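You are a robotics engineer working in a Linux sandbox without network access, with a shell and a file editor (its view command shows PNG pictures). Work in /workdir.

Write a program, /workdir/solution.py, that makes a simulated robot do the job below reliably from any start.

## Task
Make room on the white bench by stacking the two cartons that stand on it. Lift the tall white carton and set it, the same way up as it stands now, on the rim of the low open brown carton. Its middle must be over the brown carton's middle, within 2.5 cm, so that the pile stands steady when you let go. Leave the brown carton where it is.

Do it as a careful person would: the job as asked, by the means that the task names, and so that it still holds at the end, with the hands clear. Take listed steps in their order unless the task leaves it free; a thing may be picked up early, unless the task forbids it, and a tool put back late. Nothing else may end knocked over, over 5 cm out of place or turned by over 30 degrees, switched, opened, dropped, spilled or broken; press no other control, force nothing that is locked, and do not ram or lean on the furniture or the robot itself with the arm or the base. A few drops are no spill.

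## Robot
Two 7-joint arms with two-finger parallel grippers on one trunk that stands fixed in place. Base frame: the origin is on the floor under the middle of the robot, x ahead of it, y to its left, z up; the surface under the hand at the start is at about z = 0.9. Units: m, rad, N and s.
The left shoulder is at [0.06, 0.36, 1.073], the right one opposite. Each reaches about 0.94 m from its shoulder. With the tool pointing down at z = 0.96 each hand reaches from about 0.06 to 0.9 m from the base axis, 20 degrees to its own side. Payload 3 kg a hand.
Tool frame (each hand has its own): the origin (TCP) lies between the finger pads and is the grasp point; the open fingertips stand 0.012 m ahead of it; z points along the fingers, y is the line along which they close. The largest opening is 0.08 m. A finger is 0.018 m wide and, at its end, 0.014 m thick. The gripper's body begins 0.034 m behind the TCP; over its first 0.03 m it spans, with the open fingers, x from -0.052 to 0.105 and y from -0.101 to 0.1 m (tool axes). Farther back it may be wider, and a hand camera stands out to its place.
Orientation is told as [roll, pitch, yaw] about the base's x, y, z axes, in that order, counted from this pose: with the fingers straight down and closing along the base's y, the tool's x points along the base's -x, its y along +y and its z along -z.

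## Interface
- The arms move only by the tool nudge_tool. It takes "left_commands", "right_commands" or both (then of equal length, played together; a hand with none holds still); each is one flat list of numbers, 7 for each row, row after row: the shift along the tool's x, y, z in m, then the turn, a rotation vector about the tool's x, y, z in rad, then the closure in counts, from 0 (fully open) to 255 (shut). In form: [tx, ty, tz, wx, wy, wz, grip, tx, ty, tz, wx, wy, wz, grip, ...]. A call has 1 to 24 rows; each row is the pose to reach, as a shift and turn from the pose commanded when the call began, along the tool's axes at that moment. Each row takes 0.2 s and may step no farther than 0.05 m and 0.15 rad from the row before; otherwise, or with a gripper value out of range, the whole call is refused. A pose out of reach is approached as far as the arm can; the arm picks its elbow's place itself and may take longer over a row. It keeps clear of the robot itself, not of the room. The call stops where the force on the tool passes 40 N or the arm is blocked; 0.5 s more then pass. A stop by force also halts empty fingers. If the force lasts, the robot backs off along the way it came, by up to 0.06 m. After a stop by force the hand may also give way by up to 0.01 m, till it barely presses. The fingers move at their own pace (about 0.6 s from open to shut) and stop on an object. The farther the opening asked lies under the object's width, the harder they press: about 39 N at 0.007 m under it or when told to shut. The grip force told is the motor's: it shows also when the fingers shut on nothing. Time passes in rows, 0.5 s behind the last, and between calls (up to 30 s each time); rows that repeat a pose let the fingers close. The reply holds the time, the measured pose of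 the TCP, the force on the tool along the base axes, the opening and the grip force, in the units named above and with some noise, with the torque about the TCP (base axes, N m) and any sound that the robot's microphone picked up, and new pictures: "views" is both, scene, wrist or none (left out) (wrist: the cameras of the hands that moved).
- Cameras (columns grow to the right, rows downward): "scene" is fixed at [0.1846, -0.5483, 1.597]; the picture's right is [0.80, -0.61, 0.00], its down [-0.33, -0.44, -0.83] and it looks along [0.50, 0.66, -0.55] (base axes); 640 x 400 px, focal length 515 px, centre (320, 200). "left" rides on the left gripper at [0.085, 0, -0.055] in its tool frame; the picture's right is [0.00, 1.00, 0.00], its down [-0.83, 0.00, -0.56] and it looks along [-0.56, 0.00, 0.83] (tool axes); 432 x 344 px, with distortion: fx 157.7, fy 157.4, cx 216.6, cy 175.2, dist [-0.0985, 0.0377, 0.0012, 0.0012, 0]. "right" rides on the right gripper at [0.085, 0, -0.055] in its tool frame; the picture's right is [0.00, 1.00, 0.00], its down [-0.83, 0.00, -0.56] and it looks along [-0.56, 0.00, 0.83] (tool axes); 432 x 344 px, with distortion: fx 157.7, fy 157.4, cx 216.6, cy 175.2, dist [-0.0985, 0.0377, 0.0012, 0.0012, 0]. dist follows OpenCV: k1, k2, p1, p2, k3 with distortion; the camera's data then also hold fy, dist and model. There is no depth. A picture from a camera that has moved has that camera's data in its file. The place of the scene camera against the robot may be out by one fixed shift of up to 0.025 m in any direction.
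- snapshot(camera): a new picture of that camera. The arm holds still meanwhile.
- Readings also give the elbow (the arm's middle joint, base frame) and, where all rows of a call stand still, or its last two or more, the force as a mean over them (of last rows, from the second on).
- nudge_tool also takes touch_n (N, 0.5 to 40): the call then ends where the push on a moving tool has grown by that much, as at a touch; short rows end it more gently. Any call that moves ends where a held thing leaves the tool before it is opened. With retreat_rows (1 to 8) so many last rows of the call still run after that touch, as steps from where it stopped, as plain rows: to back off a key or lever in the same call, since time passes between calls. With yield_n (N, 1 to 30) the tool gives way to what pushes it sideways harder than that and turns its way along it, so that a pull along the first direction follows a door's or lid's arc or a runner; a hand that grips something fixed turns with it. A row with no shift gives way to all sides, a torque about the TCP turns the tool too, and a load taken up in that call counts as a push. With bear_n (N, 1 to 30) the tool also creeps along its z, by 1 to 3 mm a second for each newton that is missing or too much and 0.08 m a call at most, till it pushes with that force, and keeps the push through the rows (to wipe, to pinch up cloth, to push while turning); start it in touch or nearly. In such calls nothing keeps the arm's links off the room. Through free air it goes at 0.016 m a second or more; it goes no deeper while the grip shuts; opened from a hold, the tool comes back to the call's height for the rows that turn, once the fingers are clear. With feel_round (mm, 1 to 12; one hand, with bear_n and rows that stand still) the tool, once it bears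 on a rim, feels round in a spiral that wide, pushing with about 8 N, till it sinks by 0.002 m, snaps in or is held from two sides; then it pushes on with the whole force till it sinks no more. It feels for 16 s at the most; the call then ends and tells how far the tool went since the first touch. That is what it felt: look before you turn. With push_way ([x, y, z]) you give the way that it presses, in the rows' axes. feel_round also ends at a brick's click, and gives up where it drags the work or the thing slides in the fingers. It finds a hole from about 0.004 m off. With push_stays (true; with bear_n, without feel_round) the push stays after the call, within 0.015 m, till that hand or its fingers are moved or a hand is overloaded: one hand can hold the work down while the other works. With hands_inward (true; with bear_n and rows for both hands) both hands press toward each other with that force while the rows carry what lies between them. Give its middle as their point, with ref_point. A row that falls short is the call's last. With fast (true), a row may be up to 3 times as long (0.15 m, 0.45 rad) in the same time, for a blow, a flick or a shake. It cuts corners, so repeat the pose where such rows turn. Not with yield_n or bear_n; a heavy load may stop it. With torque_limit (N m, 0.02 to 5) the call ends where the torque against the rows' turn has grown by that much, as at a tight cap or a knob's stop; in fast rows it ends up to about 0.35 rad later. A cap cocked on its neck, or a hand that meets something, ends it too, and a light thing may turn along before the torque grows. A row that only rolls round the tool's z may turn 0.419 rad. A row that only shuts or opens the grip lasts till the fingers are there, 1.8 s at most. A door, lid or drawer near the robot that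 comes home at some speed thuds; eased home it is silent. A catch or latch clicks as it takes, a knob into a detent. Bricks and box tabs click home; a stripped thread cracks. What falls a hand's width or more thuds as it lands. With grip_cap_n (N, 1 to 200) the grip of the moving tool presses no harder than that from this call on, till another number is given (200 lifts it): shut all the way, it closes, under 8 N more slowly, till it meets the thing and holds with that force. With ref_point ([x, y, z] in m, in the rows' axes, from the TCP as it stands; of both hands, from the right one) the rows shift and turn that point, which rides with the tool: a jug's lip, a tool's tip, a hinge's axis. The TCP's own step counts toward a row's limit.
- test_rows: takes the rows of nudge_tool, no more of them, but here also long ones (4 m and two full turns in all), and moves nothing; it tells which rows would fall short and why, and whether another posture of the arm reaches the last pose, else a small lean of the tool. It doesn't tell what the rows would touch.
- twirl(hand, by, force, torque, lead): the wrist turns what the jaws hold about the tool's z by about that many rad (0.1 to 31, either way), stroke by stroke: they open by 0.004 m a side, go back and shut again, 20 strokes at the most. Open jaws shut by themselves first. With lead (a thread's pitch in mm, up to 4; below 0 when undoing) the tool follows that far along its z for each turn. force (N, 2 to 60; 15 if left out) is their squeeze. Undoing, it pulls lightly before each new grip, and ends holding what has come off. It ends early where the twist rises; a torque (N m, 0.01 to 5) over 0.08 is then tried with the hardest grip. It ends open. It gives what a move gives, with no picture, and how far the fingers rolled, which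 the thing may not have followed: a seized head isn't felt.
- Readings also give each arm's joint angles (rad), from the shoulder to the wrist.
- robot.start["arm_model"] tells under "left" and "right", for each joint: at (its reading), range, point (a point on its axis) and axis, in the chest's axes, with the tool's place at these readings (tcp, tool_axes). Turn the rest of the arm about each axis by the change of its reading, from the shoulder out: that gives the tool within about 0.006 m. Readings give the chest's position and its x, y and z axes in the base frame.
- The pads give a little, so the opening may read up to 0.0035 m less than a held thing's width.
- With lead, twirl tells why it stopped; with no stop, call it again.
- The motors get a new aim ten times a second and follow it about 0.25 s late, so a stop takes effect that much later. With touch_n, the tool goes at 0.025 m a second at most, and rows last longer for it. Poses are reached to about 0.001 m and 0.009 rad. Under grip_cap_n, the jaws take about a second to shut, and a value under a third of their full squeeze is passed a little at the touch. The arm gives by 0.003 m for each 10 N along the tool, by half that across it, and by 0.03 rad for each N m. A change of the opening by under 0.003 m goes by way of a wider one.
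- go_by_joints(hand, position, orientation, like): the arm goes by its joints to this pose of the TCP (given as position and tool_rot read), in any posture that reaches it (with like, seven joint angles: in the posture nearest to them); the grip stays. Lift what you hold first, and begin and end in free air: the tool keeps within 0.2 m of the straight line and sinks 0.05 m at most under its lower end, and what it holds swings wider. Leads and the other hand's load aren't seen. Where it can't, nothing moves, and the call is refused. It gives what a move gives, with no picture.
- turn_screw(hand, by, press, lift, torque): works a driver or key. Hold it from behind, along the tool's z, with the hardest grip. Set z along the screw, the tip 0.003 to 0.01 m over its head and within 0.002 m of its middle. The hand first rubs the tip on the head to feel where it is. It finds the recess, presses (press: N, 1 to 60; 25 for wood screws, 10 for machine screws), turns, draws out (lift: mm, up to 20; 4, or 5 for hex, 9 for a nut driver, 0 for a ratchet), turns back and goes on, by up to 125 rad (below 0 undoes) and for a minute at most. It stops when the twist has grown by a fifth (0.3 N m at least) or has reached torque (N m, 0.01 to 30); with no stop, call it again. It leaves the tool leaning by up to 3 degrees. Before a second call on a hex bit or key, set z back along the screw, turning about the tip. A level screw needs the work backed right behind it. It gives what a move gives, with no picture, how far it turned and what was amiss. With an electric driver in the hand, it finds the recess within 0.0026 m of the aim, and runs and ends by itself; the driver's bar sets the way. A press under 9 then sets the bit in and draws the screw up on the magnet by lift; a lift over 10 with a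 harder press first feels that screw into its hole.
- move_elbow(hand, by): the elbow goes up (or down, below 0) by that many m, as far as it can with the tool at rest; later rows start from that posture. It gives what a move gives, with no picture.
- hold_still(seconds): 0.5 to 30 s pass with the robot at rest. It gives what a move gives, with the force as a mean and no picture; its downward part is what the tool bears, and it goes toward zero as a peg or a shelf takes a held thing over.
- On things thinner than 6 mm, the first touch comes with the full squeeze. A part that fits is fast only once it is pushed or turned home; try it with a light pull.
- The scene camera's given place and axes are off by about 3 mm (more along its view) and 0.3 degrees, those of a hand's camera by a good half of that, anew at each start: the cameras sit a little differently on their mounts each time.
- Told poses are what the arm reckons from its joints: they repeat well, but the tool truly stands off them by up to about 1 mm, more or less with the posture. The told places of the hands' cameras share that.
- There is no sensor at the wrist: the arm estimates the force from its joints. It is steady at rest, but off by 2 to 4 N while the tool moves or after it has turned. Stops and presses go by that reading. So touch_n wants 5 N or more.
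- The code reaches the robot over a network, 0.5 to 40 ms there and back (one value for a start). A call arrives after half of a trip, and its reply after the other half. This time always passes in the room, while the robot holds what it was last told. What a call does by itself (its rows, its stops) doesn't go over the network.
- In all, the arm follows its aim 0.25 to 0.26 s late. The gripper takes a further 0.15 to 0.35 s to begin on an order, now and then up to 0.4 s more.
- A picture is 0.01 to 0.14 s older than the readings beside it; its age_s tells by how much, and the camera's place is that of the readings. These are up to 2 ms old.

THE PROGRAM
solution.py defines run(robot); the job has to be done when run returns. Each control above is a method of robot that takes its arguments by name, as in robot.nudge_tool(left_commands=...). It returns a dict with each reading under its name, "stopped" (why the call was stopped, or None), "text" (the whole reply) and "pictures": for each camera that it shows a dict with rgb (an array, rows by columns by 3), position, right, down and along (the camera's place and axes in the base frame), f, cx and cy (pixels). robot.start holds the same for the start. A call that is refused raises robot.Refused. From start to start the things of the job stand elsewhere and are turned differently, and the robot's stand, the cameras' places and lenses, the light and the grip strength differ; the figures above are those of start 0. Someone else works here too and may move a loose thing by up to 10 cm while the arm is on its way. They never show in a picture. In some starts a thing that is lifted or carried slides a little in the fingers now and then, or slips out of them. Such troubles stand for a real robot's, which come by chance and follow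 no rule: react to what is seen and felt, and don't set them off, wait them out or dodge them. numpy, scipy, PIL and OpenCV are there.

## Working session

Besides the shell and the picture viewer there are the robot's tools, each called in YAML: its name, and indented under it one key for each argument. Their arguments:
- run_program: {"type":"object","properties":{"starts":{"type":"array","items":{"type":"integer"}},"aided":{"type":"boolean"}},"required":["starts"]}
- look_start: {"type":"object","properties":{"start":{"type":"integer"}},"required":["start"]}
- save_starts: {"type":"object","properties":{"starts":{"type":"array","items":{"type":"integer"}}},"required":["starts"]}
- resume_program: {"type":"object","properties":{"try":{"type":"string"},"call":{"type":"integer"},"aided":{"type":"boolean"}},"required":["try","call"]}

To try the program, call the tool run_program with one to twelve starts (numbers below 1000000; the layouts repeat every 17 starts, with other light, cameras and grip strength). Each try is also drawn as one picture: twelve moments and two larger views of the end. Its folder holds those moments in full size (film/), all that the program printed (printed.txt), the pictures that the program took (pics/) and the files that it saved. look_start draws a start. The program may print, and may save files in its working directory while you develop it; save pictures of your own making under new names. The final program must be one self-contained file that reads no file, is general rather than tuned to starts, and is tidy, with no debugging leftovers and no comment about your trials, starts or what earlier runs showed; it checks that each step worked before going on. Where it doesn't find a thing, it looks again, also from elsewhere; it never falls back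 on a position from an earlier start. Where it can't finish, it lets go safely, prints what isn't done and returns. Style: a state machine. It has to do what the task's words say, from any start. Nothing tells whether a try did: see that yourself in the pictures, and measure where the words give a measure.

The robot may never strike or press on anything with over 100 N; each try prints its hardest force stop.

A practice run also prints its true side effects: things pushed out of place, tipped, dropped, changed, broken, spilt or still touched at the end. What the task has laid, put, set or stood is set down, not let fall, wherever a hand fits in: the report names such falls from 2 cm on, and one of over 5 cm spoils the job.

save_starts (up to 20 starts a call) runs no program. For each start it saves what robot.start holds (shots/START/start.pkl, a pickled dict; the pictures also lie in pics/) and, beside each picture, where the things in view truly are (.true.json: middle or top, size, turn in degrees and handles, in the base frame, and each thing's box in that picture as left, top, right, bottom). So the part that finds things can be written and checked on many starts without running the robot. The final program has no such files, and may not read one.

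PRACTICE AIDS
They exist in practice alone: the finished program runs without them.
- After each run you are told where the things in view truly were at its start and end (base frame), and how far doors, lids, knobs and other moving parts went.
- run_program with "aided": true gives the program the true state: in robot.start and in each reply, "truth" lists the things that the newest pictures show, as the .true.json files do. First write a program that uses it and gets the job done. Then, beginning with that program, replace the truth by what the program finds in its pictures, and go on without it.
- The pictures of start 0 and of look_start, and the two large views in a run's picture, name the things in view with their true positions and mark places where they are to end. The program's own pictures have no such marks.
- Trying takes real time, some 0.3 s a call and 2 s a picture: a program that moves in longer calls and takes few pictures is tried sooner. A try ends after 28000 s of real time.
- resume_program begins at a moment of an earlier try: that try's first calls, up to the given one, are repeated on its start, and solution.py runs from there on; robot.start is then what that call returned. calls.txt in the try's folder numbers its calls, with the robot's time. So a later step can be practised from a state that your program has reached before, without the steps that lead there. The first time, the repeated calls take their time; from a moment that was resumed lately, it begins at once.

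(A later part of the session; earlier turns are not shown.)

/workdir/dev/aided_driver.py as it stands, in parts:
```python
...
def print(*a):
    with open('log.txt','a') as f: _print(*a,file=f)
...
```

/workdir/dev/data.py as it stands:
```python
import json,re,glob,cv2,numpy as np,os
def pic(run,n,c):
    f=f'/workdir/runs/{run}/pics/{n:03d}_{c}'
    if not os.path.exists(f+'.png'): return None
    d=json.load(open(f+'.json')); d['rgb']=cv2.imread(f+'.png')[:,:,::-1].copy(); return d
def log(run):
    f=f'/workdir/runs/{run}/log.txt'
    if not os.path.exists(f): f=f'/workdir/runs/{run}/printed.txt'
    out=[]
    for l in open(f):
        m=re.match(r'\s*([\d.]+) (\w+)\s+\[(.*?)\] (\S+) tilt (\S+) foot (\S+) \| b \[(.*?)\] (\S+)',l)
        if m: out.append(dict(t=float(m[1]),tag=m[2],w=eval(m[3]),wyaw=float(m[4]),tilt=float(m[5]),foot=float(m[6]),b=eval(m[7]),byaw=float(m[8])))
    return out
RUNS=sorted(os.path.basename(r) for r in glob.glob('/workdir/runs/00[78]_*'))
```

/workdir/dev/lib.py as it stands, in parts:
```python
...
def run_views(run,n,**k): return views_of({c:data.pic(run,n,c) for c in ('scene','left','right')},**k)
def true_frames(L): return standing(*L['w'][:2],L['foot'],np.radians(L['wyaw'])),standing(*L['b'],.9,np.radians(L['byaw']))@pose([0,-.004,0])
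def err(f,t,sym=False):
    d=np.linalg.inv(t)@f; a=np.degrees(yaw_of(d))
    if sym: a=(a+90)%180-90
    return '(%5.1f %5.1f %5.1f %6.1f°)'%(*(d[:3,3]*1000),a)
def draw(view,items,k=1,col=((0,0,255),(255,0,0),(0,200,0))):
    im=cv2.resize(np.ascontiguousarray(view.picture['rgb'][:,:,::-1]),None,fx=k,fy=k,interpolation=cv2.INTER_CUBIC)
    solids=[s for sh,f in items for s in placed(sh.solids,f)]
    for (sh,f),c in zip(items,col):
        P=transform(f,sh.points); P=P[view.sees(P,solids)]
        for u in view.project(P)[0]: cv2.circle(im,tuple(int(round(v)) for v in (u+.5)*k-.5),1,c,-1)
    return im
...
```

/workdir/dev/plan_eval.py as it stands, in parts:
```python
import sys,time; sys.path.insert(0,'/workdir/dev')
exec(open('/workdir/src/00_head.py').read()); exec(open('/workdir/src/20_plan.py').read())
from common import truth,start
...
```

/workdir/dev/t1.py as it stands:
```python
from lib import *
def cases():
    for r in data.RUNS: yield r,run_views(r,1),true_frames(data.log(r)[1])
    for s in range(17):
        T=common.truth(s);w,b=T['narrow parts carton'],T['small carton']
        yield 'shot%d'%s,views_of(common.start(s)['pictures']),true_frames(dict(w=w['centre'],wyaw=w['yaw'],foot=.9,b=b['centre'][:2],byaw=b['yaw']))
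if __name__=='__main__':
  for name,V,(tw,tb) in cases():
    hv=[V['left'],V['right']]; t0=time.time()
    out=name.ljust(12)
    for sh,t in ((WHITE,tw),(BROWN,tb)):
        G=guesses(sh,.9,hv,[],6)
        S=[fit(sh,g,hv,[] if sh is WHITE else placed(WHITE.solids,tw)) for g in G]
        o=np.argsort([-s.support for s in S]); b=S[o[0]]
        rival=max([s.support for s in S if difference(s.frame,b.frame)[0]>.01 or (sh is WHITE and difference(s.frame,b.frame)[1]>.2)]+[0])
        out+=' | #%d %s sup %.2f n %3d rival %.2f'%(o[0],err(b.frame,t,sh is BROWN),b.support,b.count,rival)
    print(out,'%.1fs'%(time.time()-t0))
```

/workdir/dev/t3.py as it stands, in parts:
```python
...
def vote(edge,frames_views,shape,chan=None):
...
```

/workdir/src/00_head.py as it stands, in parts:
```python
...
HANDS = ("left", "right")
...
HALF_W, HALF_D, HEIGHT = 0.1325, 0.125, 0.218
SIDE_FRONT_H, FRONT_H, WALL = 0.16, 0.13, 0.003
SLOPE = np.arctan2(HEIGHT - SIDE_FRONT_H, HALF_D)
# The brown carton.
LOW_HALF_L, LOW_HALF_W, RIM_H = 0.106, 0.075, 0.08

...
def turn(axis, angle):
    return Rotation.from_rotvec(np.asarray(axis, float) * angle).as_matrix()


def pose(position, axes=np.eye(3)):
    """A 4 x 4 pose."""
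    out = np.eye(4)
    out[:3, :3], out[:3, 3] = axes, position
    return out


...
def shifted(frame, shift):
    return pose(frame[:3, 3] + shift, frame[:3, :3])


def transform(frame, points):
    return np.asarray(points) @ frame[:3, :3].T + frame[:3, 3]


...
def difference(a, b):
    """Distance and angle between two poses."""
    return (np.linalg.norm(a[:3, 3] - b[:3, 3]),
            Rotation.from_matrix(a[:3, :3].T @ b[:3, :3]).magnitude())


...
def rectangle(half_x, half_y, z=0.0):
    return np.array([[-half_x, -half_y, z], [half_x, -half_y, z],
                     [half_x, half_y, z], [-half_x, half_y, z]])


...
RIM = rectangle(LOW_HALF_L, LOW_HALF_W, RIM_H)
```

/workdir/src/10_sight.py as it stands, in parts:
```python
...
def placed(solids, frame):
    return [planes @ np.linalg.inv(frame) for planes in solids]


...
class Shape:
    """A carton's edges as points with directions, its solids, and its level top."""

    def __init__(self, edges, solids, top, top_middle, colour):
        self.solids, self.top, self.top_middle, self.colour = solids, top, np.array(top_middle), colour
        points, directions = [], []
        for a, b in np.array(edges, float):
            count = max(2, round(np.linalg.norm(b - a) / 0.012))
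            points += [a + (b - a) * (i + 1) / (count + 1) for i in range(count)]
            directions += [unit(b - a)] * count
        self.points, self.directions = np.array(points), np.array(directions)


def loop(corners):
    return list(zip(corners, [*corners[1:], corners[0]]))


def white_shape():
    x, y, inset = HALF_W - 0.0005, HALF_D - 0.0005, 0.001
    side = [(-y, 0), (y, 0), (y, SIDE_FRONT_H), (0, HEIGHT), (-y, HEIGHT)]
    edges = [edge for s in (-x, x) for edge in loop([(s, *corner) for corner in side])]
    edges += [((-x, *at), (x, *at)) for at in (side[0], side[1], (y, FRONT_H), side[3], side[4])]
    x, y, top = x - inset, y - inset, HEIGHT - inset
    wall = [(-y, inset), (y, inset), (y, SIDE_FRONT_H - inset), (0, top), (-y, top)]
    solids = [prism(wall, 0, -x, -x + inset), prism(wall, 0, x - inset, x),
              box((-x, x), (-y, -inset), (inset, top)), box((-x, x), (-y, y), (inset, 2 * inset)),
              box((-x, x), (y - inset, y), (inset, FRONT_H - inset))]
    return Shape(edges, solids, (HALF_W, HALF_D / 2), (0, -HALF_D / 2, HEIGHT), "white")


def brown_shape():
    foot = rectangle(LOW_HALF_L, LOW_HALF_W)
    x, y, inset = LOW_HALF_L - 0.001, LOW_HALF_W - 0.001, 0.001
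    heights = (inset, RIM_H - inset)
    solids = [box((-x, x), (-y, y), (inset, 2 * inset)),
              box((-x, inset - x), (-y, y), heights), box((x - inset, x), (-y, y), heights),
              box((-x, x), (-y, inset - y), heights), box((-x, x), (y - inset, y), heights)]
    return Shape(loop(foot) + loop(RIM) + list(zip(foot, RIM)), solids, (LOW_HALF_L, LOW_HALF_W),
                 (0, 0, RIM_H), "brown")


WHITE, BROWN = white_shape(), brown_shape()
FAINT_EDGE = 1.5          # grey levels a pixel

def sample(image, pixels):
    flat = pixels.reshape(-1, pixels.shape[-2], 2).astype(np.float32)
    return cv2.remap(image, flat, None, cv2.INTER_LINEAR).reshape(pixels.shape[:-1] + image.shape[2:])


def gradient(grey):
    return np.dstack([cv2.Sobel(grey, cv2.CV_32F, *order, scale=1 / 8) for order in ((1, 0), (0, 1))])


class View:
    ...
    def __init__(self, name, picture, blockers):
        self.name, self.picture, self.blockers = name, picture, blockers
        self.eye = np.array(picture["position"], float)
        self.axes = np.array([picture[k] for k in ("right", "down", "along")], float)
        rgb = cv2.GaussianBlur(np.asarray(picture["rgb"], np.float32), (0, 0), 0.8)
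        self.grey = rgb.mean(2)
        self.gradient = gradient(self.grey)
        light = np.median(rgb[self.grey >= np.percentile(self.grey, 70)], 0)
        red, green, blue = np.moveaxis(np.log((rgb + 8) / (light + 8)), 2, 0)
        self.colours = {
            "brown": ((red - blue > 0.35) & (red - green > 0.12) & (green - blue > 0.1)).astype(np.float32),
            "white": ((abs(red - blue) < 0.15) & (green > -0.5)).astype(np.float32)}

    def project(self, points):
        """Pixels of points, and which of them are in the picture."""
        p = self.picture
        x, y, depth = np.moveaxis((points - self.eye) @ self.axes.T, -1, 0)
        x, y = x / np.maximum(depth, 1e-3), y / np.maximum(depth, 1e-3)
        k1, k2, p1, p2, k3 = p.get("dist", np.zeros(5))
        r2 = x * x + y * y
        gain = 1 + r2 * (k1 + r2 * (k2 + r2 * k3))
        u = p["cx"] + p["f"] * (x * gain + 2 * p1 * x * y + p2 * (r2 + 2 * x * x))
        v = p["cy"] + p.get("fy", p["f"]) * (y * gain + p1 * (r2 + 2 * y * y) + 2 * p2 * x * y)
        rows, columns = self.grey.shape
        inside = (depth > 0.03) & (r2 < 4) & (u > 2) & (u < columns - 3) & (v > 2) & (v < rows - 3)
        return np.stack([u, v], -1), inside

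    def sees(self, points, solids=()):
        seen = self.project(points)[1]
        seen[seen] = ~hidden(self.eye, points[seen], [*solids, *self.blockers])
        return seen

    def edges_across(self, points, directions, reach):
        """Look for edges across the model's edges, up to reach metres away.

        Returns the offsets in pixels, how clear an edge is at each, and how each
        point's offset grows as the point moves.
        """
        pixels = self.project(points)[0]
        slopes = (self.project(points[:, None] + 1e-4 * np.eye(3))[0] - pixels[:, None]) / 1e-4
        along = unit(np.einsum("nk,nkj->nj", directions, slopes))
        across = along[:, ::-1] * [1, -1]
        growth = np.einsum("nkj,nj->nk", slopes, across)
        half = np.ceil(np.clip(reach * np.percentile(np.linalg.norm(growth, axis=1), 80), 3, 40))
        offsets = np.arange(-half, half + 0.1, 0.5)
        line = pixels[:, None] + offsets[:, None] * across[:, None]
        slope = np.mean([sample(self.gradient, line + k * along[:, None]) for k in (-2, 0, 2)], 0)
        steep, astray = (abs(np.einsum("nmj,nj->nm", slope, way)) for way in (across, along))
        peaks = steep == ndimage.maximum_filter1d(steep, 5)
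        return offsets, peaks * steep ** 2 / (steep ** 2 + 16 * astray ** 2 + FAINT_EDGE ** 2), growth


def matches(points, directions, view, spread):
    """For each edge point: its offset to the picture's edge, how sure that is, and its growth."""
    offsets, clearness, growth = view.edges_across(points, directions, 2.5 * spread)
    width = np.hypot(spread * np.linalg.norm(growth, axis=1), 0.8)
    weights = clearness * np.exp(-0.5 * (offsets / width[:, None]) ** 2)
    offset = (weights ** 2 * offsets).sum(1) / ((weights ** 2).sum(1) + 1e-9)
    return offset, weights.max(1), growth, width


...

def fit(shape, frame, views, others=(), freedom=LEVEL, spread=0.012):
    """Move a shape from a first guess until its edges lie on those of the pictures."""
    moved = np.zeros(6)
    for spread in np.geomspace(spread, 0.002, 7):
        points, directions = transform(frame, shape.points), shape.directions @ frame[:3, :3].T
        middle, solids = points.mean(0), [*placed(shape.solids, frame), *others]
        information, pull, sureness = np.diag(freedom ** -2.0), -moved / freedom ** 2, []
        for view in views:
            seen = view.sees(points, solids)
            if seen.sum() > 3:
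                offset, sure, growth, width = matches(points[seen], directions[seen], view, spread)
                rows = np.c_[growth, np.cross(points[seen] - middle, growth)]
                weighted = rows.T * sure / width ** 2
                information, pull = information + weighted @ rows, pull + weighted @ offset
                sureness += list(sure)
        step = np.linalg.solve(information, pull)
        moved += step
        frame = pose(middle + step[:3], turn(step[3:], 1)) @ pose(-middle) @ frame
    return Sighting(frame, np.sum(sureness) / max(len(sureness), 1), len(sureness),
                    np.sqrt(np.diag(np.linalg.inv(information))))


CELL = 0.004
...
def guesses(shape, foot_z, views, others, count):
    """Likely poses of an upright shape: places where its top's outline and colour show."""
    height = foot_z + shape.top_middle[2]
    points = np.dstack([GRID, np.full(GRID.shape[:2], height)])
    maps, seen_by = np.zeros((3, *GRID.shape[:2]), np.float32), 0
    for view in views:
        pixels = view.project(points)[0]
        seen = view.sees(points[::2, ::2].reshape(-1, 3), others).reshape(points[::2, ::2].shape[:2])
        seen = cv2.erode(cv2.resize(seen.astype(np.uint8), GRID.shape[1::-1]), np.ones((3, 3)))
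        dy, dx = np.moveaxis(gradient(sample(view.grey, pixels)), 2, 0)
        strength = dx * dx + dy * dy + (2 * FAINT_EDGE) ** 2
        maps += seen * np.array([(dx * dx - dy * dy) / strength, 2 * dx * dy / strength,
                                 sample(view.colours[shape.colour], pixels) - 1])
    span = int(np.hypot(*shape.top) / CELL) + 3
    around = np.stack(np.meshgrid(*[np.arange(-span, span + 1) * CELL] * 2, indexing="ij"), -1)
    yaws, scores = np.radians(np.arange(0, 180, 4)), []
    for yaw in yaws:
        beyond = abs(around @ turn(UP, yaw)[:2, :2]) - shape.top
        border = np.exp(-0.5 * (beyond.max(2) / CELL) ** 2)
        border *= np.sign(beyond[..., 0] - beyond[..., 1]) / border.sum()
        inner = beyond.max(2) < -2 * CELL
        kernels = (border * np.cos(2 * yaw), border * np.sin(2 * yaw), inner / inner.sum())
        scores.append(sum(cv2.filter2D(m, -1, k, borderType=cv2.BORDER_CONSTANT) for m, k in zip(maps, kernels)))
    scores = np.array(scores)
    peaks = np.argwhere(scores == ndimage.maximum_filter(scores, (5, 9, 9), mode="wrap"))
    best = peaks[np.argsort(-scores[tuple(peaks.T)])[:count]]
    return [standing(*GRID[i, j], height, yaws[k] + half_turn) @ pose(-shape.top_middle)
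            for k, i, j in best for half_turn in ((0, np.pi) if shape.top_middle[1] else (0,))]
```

```bash
cd /workdir; python3 - <<'E'
s=open('src/10_sight.py').read()
s=s.replace('''    foot = rectangle(LOW_HALF_L, LOW_HALF_W)
    x, y, inset = LOW_HALF_L - 0.001, LOW_HALF_W - 0.001, 0.001
    heights = (inset, RIM_H - inset)
''','''    foot = rectangle(LOW_HALF_L + 0.004, LOW_HALF_W + 0.001, 0.002)      # its flaps hang down outside
    rim = rectangle(LOW_HALF_L, LOW_HALF_W, RIM_H - 0.001)
    x, y, inset = LOW_HALF_L - 0.001, LOW_HALF_W - 0.001, 0.002
    heights = (inset, RIM_H - inset)
''').replace('loop(foot) + loop(RIM) + list(zip(foot, RIM))','loop(foot) + loop(rim) + list(zip(foot, rim))')
s=s.replace('''        steep, astray = (abs(np.einsum("nmj,nj->nm", slope, way)) for way in (across, along))
        peaks = steep == ndimage.maximum_filter1d(steep, 5)
        return offsets, peaks * steep ** 2 / (steep ** 2 + 16 * astray ** 2 + FAINT_EDGE ** 2), growth
''','''        steep, astray = (np.einsum("nmj,nj->nm", slope, way) for way in (across, along))
        beside = ndimage.convolve1d(steep, np.r_[0.5, np.zeros(11), 0.5], mode="nearest")
        sharp = np.clip((steep - beside) * np.sign(steep), 0, abs(steep))
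        sharp *= abs(steep) == ndimage.maximum_filter1d(abs(steep), 5)
        return offsets, sharp ** 2 / (sharp ** 2 + 16 * astray ** 2 + FAINT_EDGE ** 2), growth
''')
s=s.replace('FAINT_EDGE = 1.5 ','FAINT_EDGE = 1.0 ').replace('(2 * FAINT_EDGE)','(3 * FAINT_EDGE)').replace('spread=0.012','spread=0.007')
open('src/10_sight.py','w').write(s)
s=open('src/00_head.py').read()
s=s.replace('0.106, 0.075, 0.08','0.1, 0.075, 0.08').replace('= 0.16, 0.13','= 0.158, 0.13')
open('src/00_head.py','w').write(s)
E
python3 dev/t1.py
```

```text
007_start0   | #0 (  2.8  -0.2  -0.0   -0.5°) sup 0.53 n 329 rival 0.52 | #0 ( -2.7   1.7   0.0   -0.1°) sup 0.65 n 198 rival 0.29 1.9s
007_start2   | #1 ( -1.7  -1.5  -0.0   -1.2°) sup 0.49 n 380 rival 0.30 | #0 (  2.4  -1.4  -0.0    0.5°) sup 0.57 n 168 rival 0.29 2.0s
007_start4   | #1 ( -2.0  -1.5  -0.0   -0.3°) sup 0.65 n 379 rival 0.40 | #0 ( -0.6   1.1  -0.0   -0.8°) sup 0.61 n 195 rival 0.37 2.2s
007_start5   | #0 ( -0.0   0.3  -0.0   -0.2°) sup 0.45 n 321 rival 0.31 | #0 (  3.7  -1.0  -0.0   -0.6°) sup 0.57 n 173 rival 0.36 1.9s
008_start10  | #1 (  2.0  -1.5  -0.0    0.3°) sup 0.70 n 300 rival 0.39 | #0 (  1.9   8.2  -0.0   -2.8°) sup 0.50 n 179 rival 0.33 1.8s
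008_start14  | #1 (  3.3  -1.9  -0.0    0.5°) sup 0.60 n 294 rival 0.38 | #0 (  3.1   3.3  -0.0   -0.9°) sup 0.52 n 197 rival 0.29 1.8s
008_start15  | #4 (-443.4 134.2   0.0   39.0°) sup 0.55 n 200 rival 0.54 | #0 ( -2.9   3.3   0.0   -0.2°) sup 0.61 n 196 rival 0.31 2.0s
008_start28  | #0 (  1.1   2.5  -0.0    0.2°) sup 0.64 n 384 rival 0.37 | #0 ( -2.4   6.2   0.0   -0.3°) sup 0.61 n 177 rival 0.30 1.8s
008_start29  | #0 (  0.6   1.5  -0.0   -0.5°) sup 0.65 n 313 rival 0.36 | #0 ( -1.3   6.3   0.0   -0.5°) sup 0.64 n 186 rival 0.29 1.7s
008_start3   | #0 (  1.0   0.2  -0.0   -0.3°) sup 0.47 n 307 rival 0.34 | #0 (  3.6   2.9  -0.0    0.0°) sup 0.63 n 212 rival 0.29 1.8s
008_start33  | #0 ( -1.0   4.0  -0.0   -0.1°) sup 0.60 n 366 rival 0.27 | #0 (  5.5  -1.2  -0.0   -0.8°) sup 0.59 n 189 rival 0.37 1.7s
008_start6   | #1 (  0.4  -2.5  -0.0   -0.7°) sup 0.55 n 329 rival 0.39 | #0 ( -1.2   3.6   0.0   -0.4°) sup 0.44 n 188 rival 0.27 1.7s
008_start7   | #0 ( -0.5  -1.0  -0.0    1.0°) sup 0.54 n 321 rival 0.37 | #0 ( -3.1  -1.1  -0.0    0.1°) sup 0.59 n 212 rival 0.30 1.7s
008_start9   | #0 (  0.9   1.1  -0.0    0.3°) sup 0.70 n 324 rival 0.33 | #0 (  2.5  -2.6  -0.0    0.1°) sup 0.64 n 170 rival 0.41 1.7s
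shot0        | #0 (  2.1  -0.6  -0.0    0.4°) sup 0.53 n 284 rival 0.36 | #0 ( -4.0   0.6   0.0   -0.6°) sup 0.55 n 212 rival 0.33 1.5s
shot1        | #0 ( -0.7   0.7  -0.0    0.1°) sup 0.73 n  88 rival 0.50 | #0 ( -0.0   0.7  -0.0   -0.8°) sup 0.56 n 134 rival 0.46 1.6s
shot2        | #1 ( -2.1  -2.4  -0.0   -0.6°) sup 0.64 n 283 rival 0.39 | #0 (  2.1  -0.4  -0.0    0.6°) sup 0.64 n 167 rival 0.46 2.3s
shot3        | #0 ( -0.6   0.1  -0.0    0.5°) sup 0.56 n 235 rival 0.40 | #0 (  3.7   1.8  -0.0   -0.2°) sup 0.67 n 212 rival 0.28 2.5s
shot4        | #1 ( -1.1  -2.3  -0.0   -0.4°) sup 0.70 n 321 rival 0.40 | #0 (  0.0  -1.0   0.0   -0.5°) sup 0.61 n 192 rival 0.38 2.4s
shot5        | #0 ( -2.4   0.2  -0.0    0.4°) sup 0.59 n 251 rival 0.39 | #0 (  2.6  -1.9   0.0   -0.7°) sup 0.59 n 118 rival 0.42 2.1s
shot6        | #1 ( -1.3  -2.7  -0.0   -0.2°) sup 0.59 n 267 rival 0.44 | #0 ( -3.7   1.8   0.0    0.3°) sup 0.61 n 155 rival 0.38 1.7s
shot7        | #0 ( -0.4  -0.7  -0.0    0.5°) sup 0.64 n 300 rival 0.44 | #0 ( -4.0   0.6   0.0   -0.2°) sup 0.65 n 212 rival 0.30 1.8s
shot8        | #0 ( -0.4  -0.9  -0.0   -0.1°) sup 0.72 n 295 rival 0.46 | #0 ( -1.0   1.4   0.0   -0.4°) sup 0.62 n 157 rival 0.30 2.0s
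shot9        | #0 (  0.0   1.2  -0.0    0.3°) sup 0.73 n 245 rival 0.33 | #0 (  1.6  -1.4  -0.0   -0.3°) sup 0.70 n 150 rival 0.34 1.6s
shot10       | #1 (  1.1  -0.8  -0.0    0.4°) sup 0.74 n 123 rival 0.31 | #0 (  1.4   3.1   0.0   -0.1°) sup 0.56 n 206 rival 0.52 1.6s
shot11       | #0 (  3.9   0.4   0.0    0.3°) sup 0.61 n 300 rival 0.32 | #0 (  4.8   8.7   0.0   -0.5°) sup 0.50 n 112 rival 0.31 1.6s
shot12       | #0 (  1.3  -0.0  -0.0   -0.2°) sup 0.53 n 154 rival 0.33 | #0 (  0.8   3.2   0.0   -0.8°) sup 0.58 n 167 rival 0.50 2.0s
shot13       | #1 (  3.8  -0.4   0.0    0.0°) sup 0.72 n 297 rival 0.44 | #0 (  2.6   4.0   0.0   -2.0°) sup 0.54 n 171 rival 0.41 2.1s
shot14       | #1 (  2.2  -1.9  -0.0    0.3°) sup 0.62 n 209 rival 0.41 | #0 (  1.6   1.9  -0.0   -0.6°) sup 0.50 n 189 rival 0.41 2.4s
shot15       | #2 (-404.4  84.1   0.0   39.0°) sup 0.83 n  70 rival 0.70 | #0 ( -2.6   2.6   0.0   -0.1°) sup 0.62 n 204 rival 0.48 2.2s
shot16       | #0 (  0.5   1.4  -0.0   -0.1°) sup 0.59 n 195 rival 0.34 | #0 (  2.8  -0.3   0.0   -0.3°) sup 0.65 n 111 rival 0.27 2.1s
```

```bash
cd /workdir; cat > dev/t2.py <<'E'
from lib import *
rows=[]
for r in ('008_start15','007_start0','007_start5','008_start3'):
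    V=run_views(r,1);tw,tb=true_frames(data.log(r)[1])
    hv=[V['left'],V['right']]
    S=[fit(WHITE,g,hv) for g in guesses(WHITE,.9,hv,[],6)]
    S=[s for s in S if difference(s.frame,tw)[0]>.01]; s=max(S,key=lambda s:s.support)
    ims=[draw(V[c],[(WHITE,tw),(WHITE,s.frame)]) for c in HANDS]
    ims+=[(np.dstack([V[c].colours['white'],V[c].colours['white'],np.maximum(V[c].colours['white'],V[c].colours['brown'])])*255).astype(np.uint8) for c in HANDS]
    rows.append(np.hstack(ims))
cv2.imwrite('pics/m1.png',np.vstack(rows))
E
python3 dev/t2.py
```

```text
(no output)
```

View /workdir/pics/m1.png

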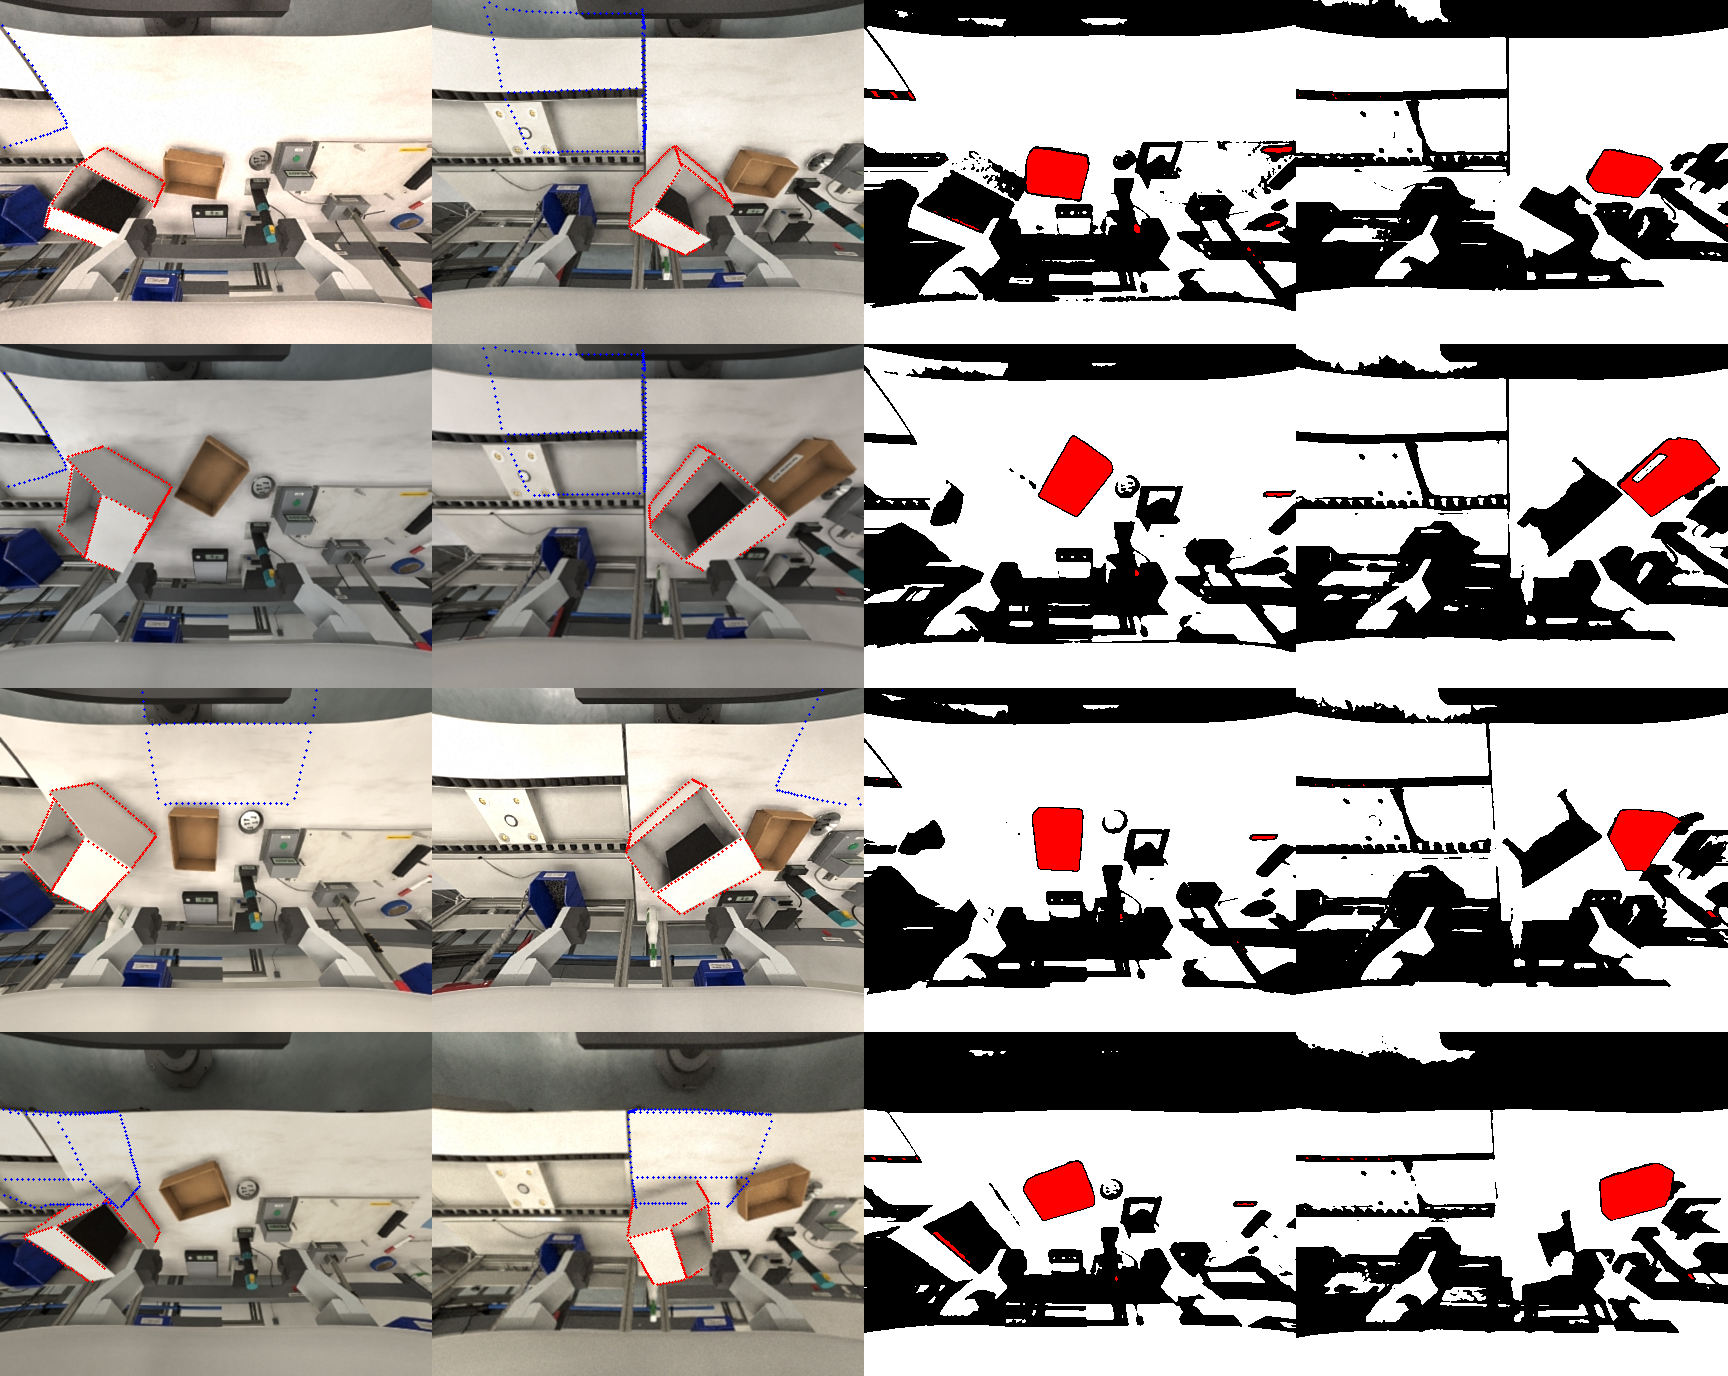

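```bash
cd /workdir; python3 - <<'E'
s=open('src/10_sight.py').read()
s=s.replace('''    """A carton's edges as points with directions, its solids, and its level top."""

    def __init__(self, edges, solids, top, top_middle, colour):
        self.solids, self.top, self.top_middle, self.colour = solids, top, np.array(top_middle), colour
''','''    """A carton's edges as points with directions, its solids, its coloured patches and its level top."""

    def __init__(self, colour, edges, solids, patches, top, top_middle):
        self.colour, self.solids, self.patches = colour, solids, patches
        self.top, self.top_middle = top, np.array(top_middle)
''')
s=s.replace('''def white_shape():''','''def lattice(*ranges):
    return np.array(list(itertools.product(*ranges)), float)


def white_shape():''')
s=s.replace('''    return Shape(edges, solids, (HALF_W, HALF_D / 2), (0, -HALF_D / 2, HEIGHT), "white")
''','''    across, heights = np.linspace(-0.11, 0.11, 9), np.linspace(0.03, 0.11, 4)
    patches = {"white": np.vstack([lattice(across, np.linspace(-0.11, -0.015, 5), [HEIGHT]),
                                   lattice(across, [-HALF_D, HALF_D], heights),
                                   lattice([-HALF_W, HALF_W], across * 0.9, heights)]),
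               "black": lattice(across * 0.35, [0.001], np.linspace(0.05, 0.18, 6))}      # the foam inside
    return Shape("white", edges, solids, patches, (HALF_W, HALF_D / 2), (0, -HALF_D / 2, HEIGHT))
''')
s=s.replace('''    return Shape(loop(foot) + loop(rim) + list(zip(foot, rim)), solids, (LOW_HALF_L, LOW_HALF_W),
                 (0, 0, RIM_H), "brown")
''','''    steps = np.linspace(-0.85, 0.85, 7)
    patches = {"brown": np.vstack([lattice(steps * x, steps * y, [0.01]),
                                   lattice(steps * x, [-LOW_HALF_W, LOW_HALF_W], [0.015, 0.065]),
                                   lattice([-LOW_HALF_L, LOW_HALF_L], steps * y, [0.015, 0.04, 0.065])])}
    return Shape("brown", loop(foot) + loop(rim) + list(zip(foot, rim)), solids, patches,
                 (LOW_HALF_L, LOW_HALF_W), (0, 0, RIM_H))
''')
a=s.index('        self.gradient = gradient(self.grey)'); b=s.index('    def project')
s=s[:a]+'''        light = np.median(rgb[self.grey >= np.percentile(self.grey, 70)], 0)
        red, green, blue = np.moveaxis(np.log((rgb + 8) / (light + 8)), 2, 0)
        self.gradients = {"white": gradient(self.grey), "brown": gradient(BCH(self.grey,red,green,blue,rgb))}
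        plain = np.linalg.norm(self.gradients["white"], axis=2) < 4
        colours = {"brown": (red - blue > 0.35) & (red - green > 0.12) & (green - blue > 0.1),
                   "white": (abs(red - blue) < 0.3) & (green > -0.9) & plain, "black": green < -0.9}
        self.colours = {name: mask.astype(np.float32) for name, mask in colours.items()}

'''+s[b:]
s=s.replace('def edges_across(self, points, directions, reach)','def edges_across(self, colour, points, directions, reach)').replace('sample(self.gradient,','sample(self.gradients[colour],')
a=s.index('def matches'); b=s.index('CELL =')
s=s[:a]+'''def matches(colour, points, directions, view, spread):
    """For each edge point: its offset to the picture's edge, how sure that is, and its growth."""
    offsets, clearness, growth = view.edges_across(colour, points, directions, 2.5 * spread)
    width = np.hypot(spread * np.linalg.norm(growth, axis=1), 0.8)
    weights = clearness * np.exp(-0.5 * (offsets / width[:, None]) ** 2)
    offset = (weights ** 2 * offsets).sum(1) / ((weights ** 2).sum(1) + 1e-9)
    return offset, weights.max(1), growth, width


def shares(pixels):
    """Points that crowd together in a picture share one vote."""
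    return 1 / np.exp(-((pixels[:, None] - pixels) ** 2).sum(2) / 9).sum(1)


@dataclass
class Sighting:
    frame: np.ndarray
    edges: float            # the share of its edges in view that the pictures show
    colours: float          # the same for its coloured patches
    votes: float            # how much of its edges is in view
    doubt: np.ndarray       # standard errors: shift along x, y, z, then turn about them

    @property
    def merit(self):
        return self.edges * self.colours ** 2 * self.votes / (self.votes + 20)


def colour_match(shape, frame, views, solids):
    worst = 1.0
    for colour, points in shape.patches.items():
        points, found = transform(frame, points), [1.0] * 3
        for view in views:
            seen = points[view.sees(points, solids)]
            if len(seen):
                found += list(sample(view.colours[colour], view.project(seen)[0]))
        worst = min(worst, np.mean(found))
    return worst


LEVEL = np.array([0.03, 0.03, 1e-5, 1e-5, 1e-5, 0.2])
FREE = np.array([0.03, 0.03, 0.03, 0.2, 0.2, 0.2])


def fit(shape, frame, views, others=(), freedom=LEVEL, spread=0.007):
    """Move a shape from a first guess until its edges lie on those of the pictures."""
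    moved = np.zeros(6)
    for spread in np.geomspace(spread, 0.002, 6):
        points, directions = transform(frame, shape.points), shape.directions @ frame[:3, :3].T
        middle, solids = points.mean(0), [*placed(shape.solids, frame), *others]
        information, pull, found, votes = np.diag(freedom ** -2.0), -moved / freedom ** 2, 0.0, 1e-6
        for view in views:
            seen = view.sees(points, solids)
            if seen.sum() > 3:
                offset, sure, growth, width = matches(shape.colour, points[seen], directions[seen], view, spread)
                share = shares(view.project(points[seen])[0])
                rows = np.c_[growth, np.cross(points[seen] - middle, growth)]
                weighted = rows.T * share * sure / width ** 2
                information, pull = information + weighted @ rows, pull + weighted @ offset
                found, votes = found + share @ sure, votes + share.sum()
        step = np.linalg.solve(information, pull)
        moved += step
        frame = pose(middle + step[:3], turn(step[3:], 1)) @ pose(-middle) @ frame
    return Sighting(frame, found / votes, colour_match(shape, frame, views, solids), votes,
                    np.sqrt(np.diag(np.linalg.inv(information))))


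'''+s[b:]
s=s.replace('''                                 sample(view.colours[shape.colour], pixels) - 1])''','''                                 sample(view.colours[shape.colour], pixels) - 1])''').replace('inner = beyond.max(2) < -2 * CELL','inner = beyond.max(2) < -3 * CELL')
open('src/10_sight.py','w').write(s)
E
cat >> dev/lib.py <<'E'
BCH=lambda grey,r,g,b,rgb: grey
E
cat > dev/t4.py <<'E'
import lib
from lib import *
from t1 import cases
for nm,f in (('grey',lambda grey,r,g,b,rgb: grey),('blue',lambda grey,r,g,b,rgb: rgb[...,2].copy()),('chroma',lambda grey,r,g,b,rgb: 30*(r-b)),('chroma15',lambda grey,r,g,b,rgb: 15*(r-b)),('diff',lambda grey,r,g,b,rgb: 150*(np.exp(r)-np.exp(b))*.5)):
    lib.BCH=f; E=[];EL=[];Q=[]
    for name,V,(tw,tb) in cases():
        hv=[V['left'],V['right']]
        for d in ([.004,0,0],[-.004,.003,0]):
            s=fit(BROWN,shifted(tb,d),hv,placed(WHITE.solids,tw)); E.append((s.frame-tb)[:2,3]*1000); EL.append((np.linalg.inv(tb)@s.frame)[:2,3]*1000);Q.append([s.edges,s.colours])
    E=np.array(E); print(nm,'mean',E.mean(0).round(1),'sd',E.std(0).round(1),'max',np.linalg.norm(E,axis=1).max().round(1),'local',np.mean(EL,0).round(1),np.mean(Q,0).round(2),np.min(Q,0).round(2))
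E
python3 dev/t4.py
```

```text
grey mean [-2.6 -0.5] sd [2.2 2.3] max 8.8 local [0.4 1.6] [0.61 0.94] [0.44 0.76]
blue mean [-2.5 -0.6] sd [2.3 2.3] max 9.0 local [0.4 1.8] [0.64 0.94] [0.52 0.76]
chroma mean [-2.8 -0.5] sd [2.  2.7] max 8.4 local [0.5 1.6] [0.49 0.93] [0.36 0.76]
chroma15 mean [-2.8 -0.6] sd [2.  2.7] max 8.4 local [0.6 1.6] [0.38 0.93] [0.26 0.75]
diff mean [-0.9 -0.7] sd [2.2 2.3] max 9.1 local [0.4 1.6] [0.5  0.95] [0.35 0.76]
```

```bash
cd /workdir; python3 - <<'E'
s=open('src/10_sight.py').read()
s=s.replace('gradient(BCH(self.grey,red,green,blue,rgb))','gradient(100 * (np.exp(red) - np.exp(blue)))')
s=s.replace('''        self.gradients = {"white": gradient(self.grey), "brown": gradient(100 * (np.exp(red) - np.exp(blue)))}
''','''        self.channels = {"white": self.grey, "brown": 100 * (np.exp(red) - np.exp(blue))}
        self.gradients = {name: gradient(channel) for name, channel in self.channels.items()}
''').replace('gradient(sample(view.grey, pixels))','gradient(sample(view.channels[shape.colour], pixels))')
open('src/10_sight.py','w').write(s)
s=open('dev/t1.py').read()
s=s.replace('s.support','s.merit').replace("' | #%d %s sup %.2f n %3d rival %.2f'%(o[0],err(b.frame,t,sh is BROWN),b.support,b.count,rival)","' | #%d %s e %.2f c %.2f n %3d m %.2f rival %.2f'%(o[0],err(b.frame,t,sh is BROWN),b.edges,b.colours,b.votes,b.merit,rival)")
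open('dev/t1.py','w').write(s)
E
sed -i '$d' dev/lib.py; python3 dev/t1.py
```

```text
007_start0   | #0 (  2.8  -0.6  -0.0   -0.2°) e 0.55 c 0.81 n 187 m 0.33 rival 0.14 | #0 ( -1.4   1.4   0.0   -0.7°) e 0.52 c 0.77 n 109 m 0.26 rival 0.10 2.2s
007_start2   | #1 ( -1.7  -0.7  -0.0   -1.7°) e 0.50 c 0.76 n 207 m 0.26 rival 0.20 | #0 (  1.5   0.0  -0.0    0.6°) e 0.49 c 0.91 n  97 m 0.34 rival 0.13 1.6s
007_start4   | #1 ( -1.7  -1.7  -0.0   -0.6°) e 0.69 c 0.81 n 215 m 0.41 rival 0.23 | #0 (  0.7  -0.8   0.0   -0.7°) e 0.50 c 0.97 n 106 m 0.40 rival 0.13 1.7s
007_start5   | #0 (  1.0   0.7  -0.0   -0.1°) e 0.45 c 0.82 n 205 m 0.28 rival 0.26 | #0 (  1.9   0.5  -0.0    0.2°) e 0.51 c 0.96 n  96 m 0.39 rival 0.10 1.8s
008_start10  | #1 (  1.7  -1.2  -0.0    0.4°) e 0.71 c 0.68 n 199 m 0.30 rival 0.21 | #0 (  0.7   4.4   0.0   -1.5°) e 0.49 c 0.89 n  77 m 0.31 rival 0.10 1.8s
008_start14  | #2 (110.5 -345.4   0.0  150.3°) e 0.34 c 0.94 n  88 m 0.24 rival 0.20 | #0 (  1.0   3.6  -0.0   -0.5°) e 0.48 c 0.96 n 103 m 0.37 rival 0.08 1.8s
008_start15  | #0 ( -1.7   1.1   0.0   -0.7°) e 0.56 c 0.77 n 161 m 0.29 rival 0.22 | #0 (  0.3   0.1  -0.0   -0.1°) e 0.56 c 1.00 n  97 m 0.46 rival 0.09 1.8s
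008_start28  | #0 (  1.1   2.7  -0.0    0.1°) e 0.70 c 0.64 n 225 m 0.26 rival 0.21 | #0 ( -3.3   4.6   0.0   -0.8°) e 0.53 c 0.98 n  96 m 0.42 rival 0.06 1.8s
008_start29  | #0 (  0.5   1.6  -0.0   -0.5°) e 0.70 c 0.69 n 205 m 0.30 rival 0.21 | #0 ( -2.2   4.7   0.0   -0.8°) e 0.50 c 0.96 n 102 m 0.39 rival 0.08 1.9s
008_start3   | #4 (-379.6 122.6   0.0   71.8°) e 0.27 c 0.79 n 154 m 0.15 rival 0.14 | #0 (  2.0   1.0  -0.0    0.1°) e 0.53 c 1.00 n 110 m 0.45 rival 0.09 1.7s
008_start33  | #0 ( -0.6   4.3  -0.0   -0.2°) e 0.61 c 0.67 n 228 m 0.25 rival 0.17 | #0 (  3.0  -0.8  -0.0   -0.2°) e 0.52 c 0.93 n 103 m 0.37 rival 0.16 2.4s
008_start6   | #2 (-37.2 -452.6   0.0  133.9°) e 0.36 c 0.61 n 105 m 0.11 rival 0.09 | #0 ( -2.4   2.3   0.0   -1.8°) e 0.38 c 0.93 n  97 m 0.27 rival 0.09 2.4s
008_start7   | #2 (-385.1 -125.5   0.0   76.1°) e 0.36 c 0.87 n  87 m 0.22 rival 0.15 | #0 ( -1.5  -0.0   0.0    0.3°) e 0.54 c 0.94 n 101 m 0.40 rival 0.08 1.9s
008_start9   | #9 (136.8 -471.2   0.0  103.3°) e 0.15 c 0.98 n 198 m 0.13 rival 0.12 | #0 (  3.7  -1.3   0.0   -0.3°) e 0.48 c 0.90 n  77 m 0.31 rival 0.07 1.7s
shot0        | #9 ( 31.1 318.7   0.0  125.0°) e 0.30 c 0.99 n  84 m 0.24 rival 0.23 | #0 ( -2.1   1.3   0.0   -0.4°) e 0.50 c 0.98 n 124 m 0.42 rival 0.13 1.6s
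shot1        | #0 ( -0.8   0.6  -0.0    0.1°) e 0.70 c 0.97 n  80 m 0.53 rival 0.25 | #0 (  1.0   0.8  -0.0    0.1°) e 0.56 c 0.97 n 100 m 0.44 rival 0.15 1.6s
shot2        | #1 ( -2.2  -2.2  -0.0   -0.6°) e 0.67 c 0.86 n 200 m 0.45 rival 0.33 | #0 (  0.5   0.4   0.0    0.2°) e 0.56 c 0.96 n 125 m 0.45 rival 0.16 1.8s
shot3        | #4 (-137.9 710.6   0.0   72.3°) e 0.37 c 0.96 n  70 m 0.27 rival 0.26 | #0 (  2.8   0.4   0.0   -0.1°) e 0.56 c 1.00 n 152 m 0.50 rival 0.08 1.8s
shot4        | #1 ( -0.9  -2.3  -0.0   -0.3°) e 0.72 c 0.76 n 217 m 0.38 rival 0.22 | #0 (  0.7  -0.8   0.0   -0.5°) e 0.56 c 0.99 n 131 m 0.47 rival 0.17 1.7s
shot5        | #0 ( -2.5   0.6  -0.0    0.3°) e 0.60 c 0.80 n 196 m 0.35 rival 0.25 | #0 (  0.7  -0.1   0.0   -1.1°) e 0.63 c 0.95 n  78 m 0.46 rival 0.01 1.6s
shot6        | #3 ( 79.7 -299.9   0.0  -45.9°) e 0.40 c 0.96 n  89 m 0.30 rival 0.23 | #0 ( -4.6   1.3   0.0   -0.5°) e 0.53 c 0.88 n 123 m 0.36 rival 0.12 1.7s
shot7        | #0 (  0.1  -0.7  -0.0    0.3°) e 0.66 c 0.59 n 218 m 0.21 rival 0.20 | #0 ( -3.0   2.1   0.0   -0.3°) e 0.47 c 0.97 n 129 m 0.39 rival 0.07 1.5s
shot8        | #0 ( -0.3  -1.0  -0.0   -0.2°) e 0.75 c 0.80 n 228 m 0.44 rival 0.28 | #0 (  0.0   0.3   0.0   -0.2°) e 0.57 c 0.97 n 108 m 0.45 rival 0.11 1.6s
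shot9        | #0 ( -0.0   1.3  -0.0    0.3°) e 0.74 c 0.68 n 195 m 0.31 rival 0.14 | #0 (  2.7   1.0   0.0    0.2°) e 0.56 c 0.94 n  87 m 0.40 rival 0.09 1.5s
shot10       | #1 (  1.1  -0.1  -0.0    0.1°) e 0.76 c 0.75 n  96 m 0.36 rival 0.16 | #0 (  2.1   1.3   0.0    0.1°) e 0.52 c 0.96 n 130 m 0.42 rival 0.08 1.5s
shot11       | #0 (  3.8   0.2   0.0    0.4°) e 0.65 c 0.75 n 225 m 0.34 rival 0.16 | #1 (  1.3   7.0   0.0    0.4°) e 0.51 c 0.96 n  62 m 0.35 rival 0.04 1.7s
shot12       | #4 (-448.0 -88.7  -0.0   25.5°) e 0.29 c 0.58 n 110 m 0.08 rival 0.06 | #0 (  2.1   3.2   0.0   -0.6°) e 0.58 c 0.99 n 128 m 0.49 rival 0.16 1.7s
shot13       | #4 (303.0 220.7  -0.0  -95.3°) e 0.50 c 0.93 n  50 m 0.31 rival 0.13 | #0 (  0.3   4.4   0.0   -1.5°) e 0.46 c 0.93 n 105 m 0.33 rival 0.10 1.9s
shot14       | #0 (  4.2 -124.6  -0.0 -179.4°) e 0.45 c 0.87 n 137 m 0.30 rival 0.24 | #0 (  0.0   3.3  -0.0    0.2°) e 0.61 c 0.96 n 121 m 0.49 rival 0.12 1.9s
shot15       | #0 ( -1.0   0.6  -0.0   -1.3°) e 0.58 c 0.72 n 200 m 0.27 rival 0.15 | #0 (  1.1   1.9  -0.0   -0.1°) e 0.57 c 0.97 n 135 m 0.47 rival 0.08 1.9s
shot16       | #0 ( -0.1   1.4  -0.0   -0.1°) e 0.59 c 0.93 n 166 m 0.45 rival 0.20 | #0 (  0.3   1.7   0.0   -0.2°) e 0.51 c 0.90 n  75 m 0.33 rival 0.00 1.9s
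```

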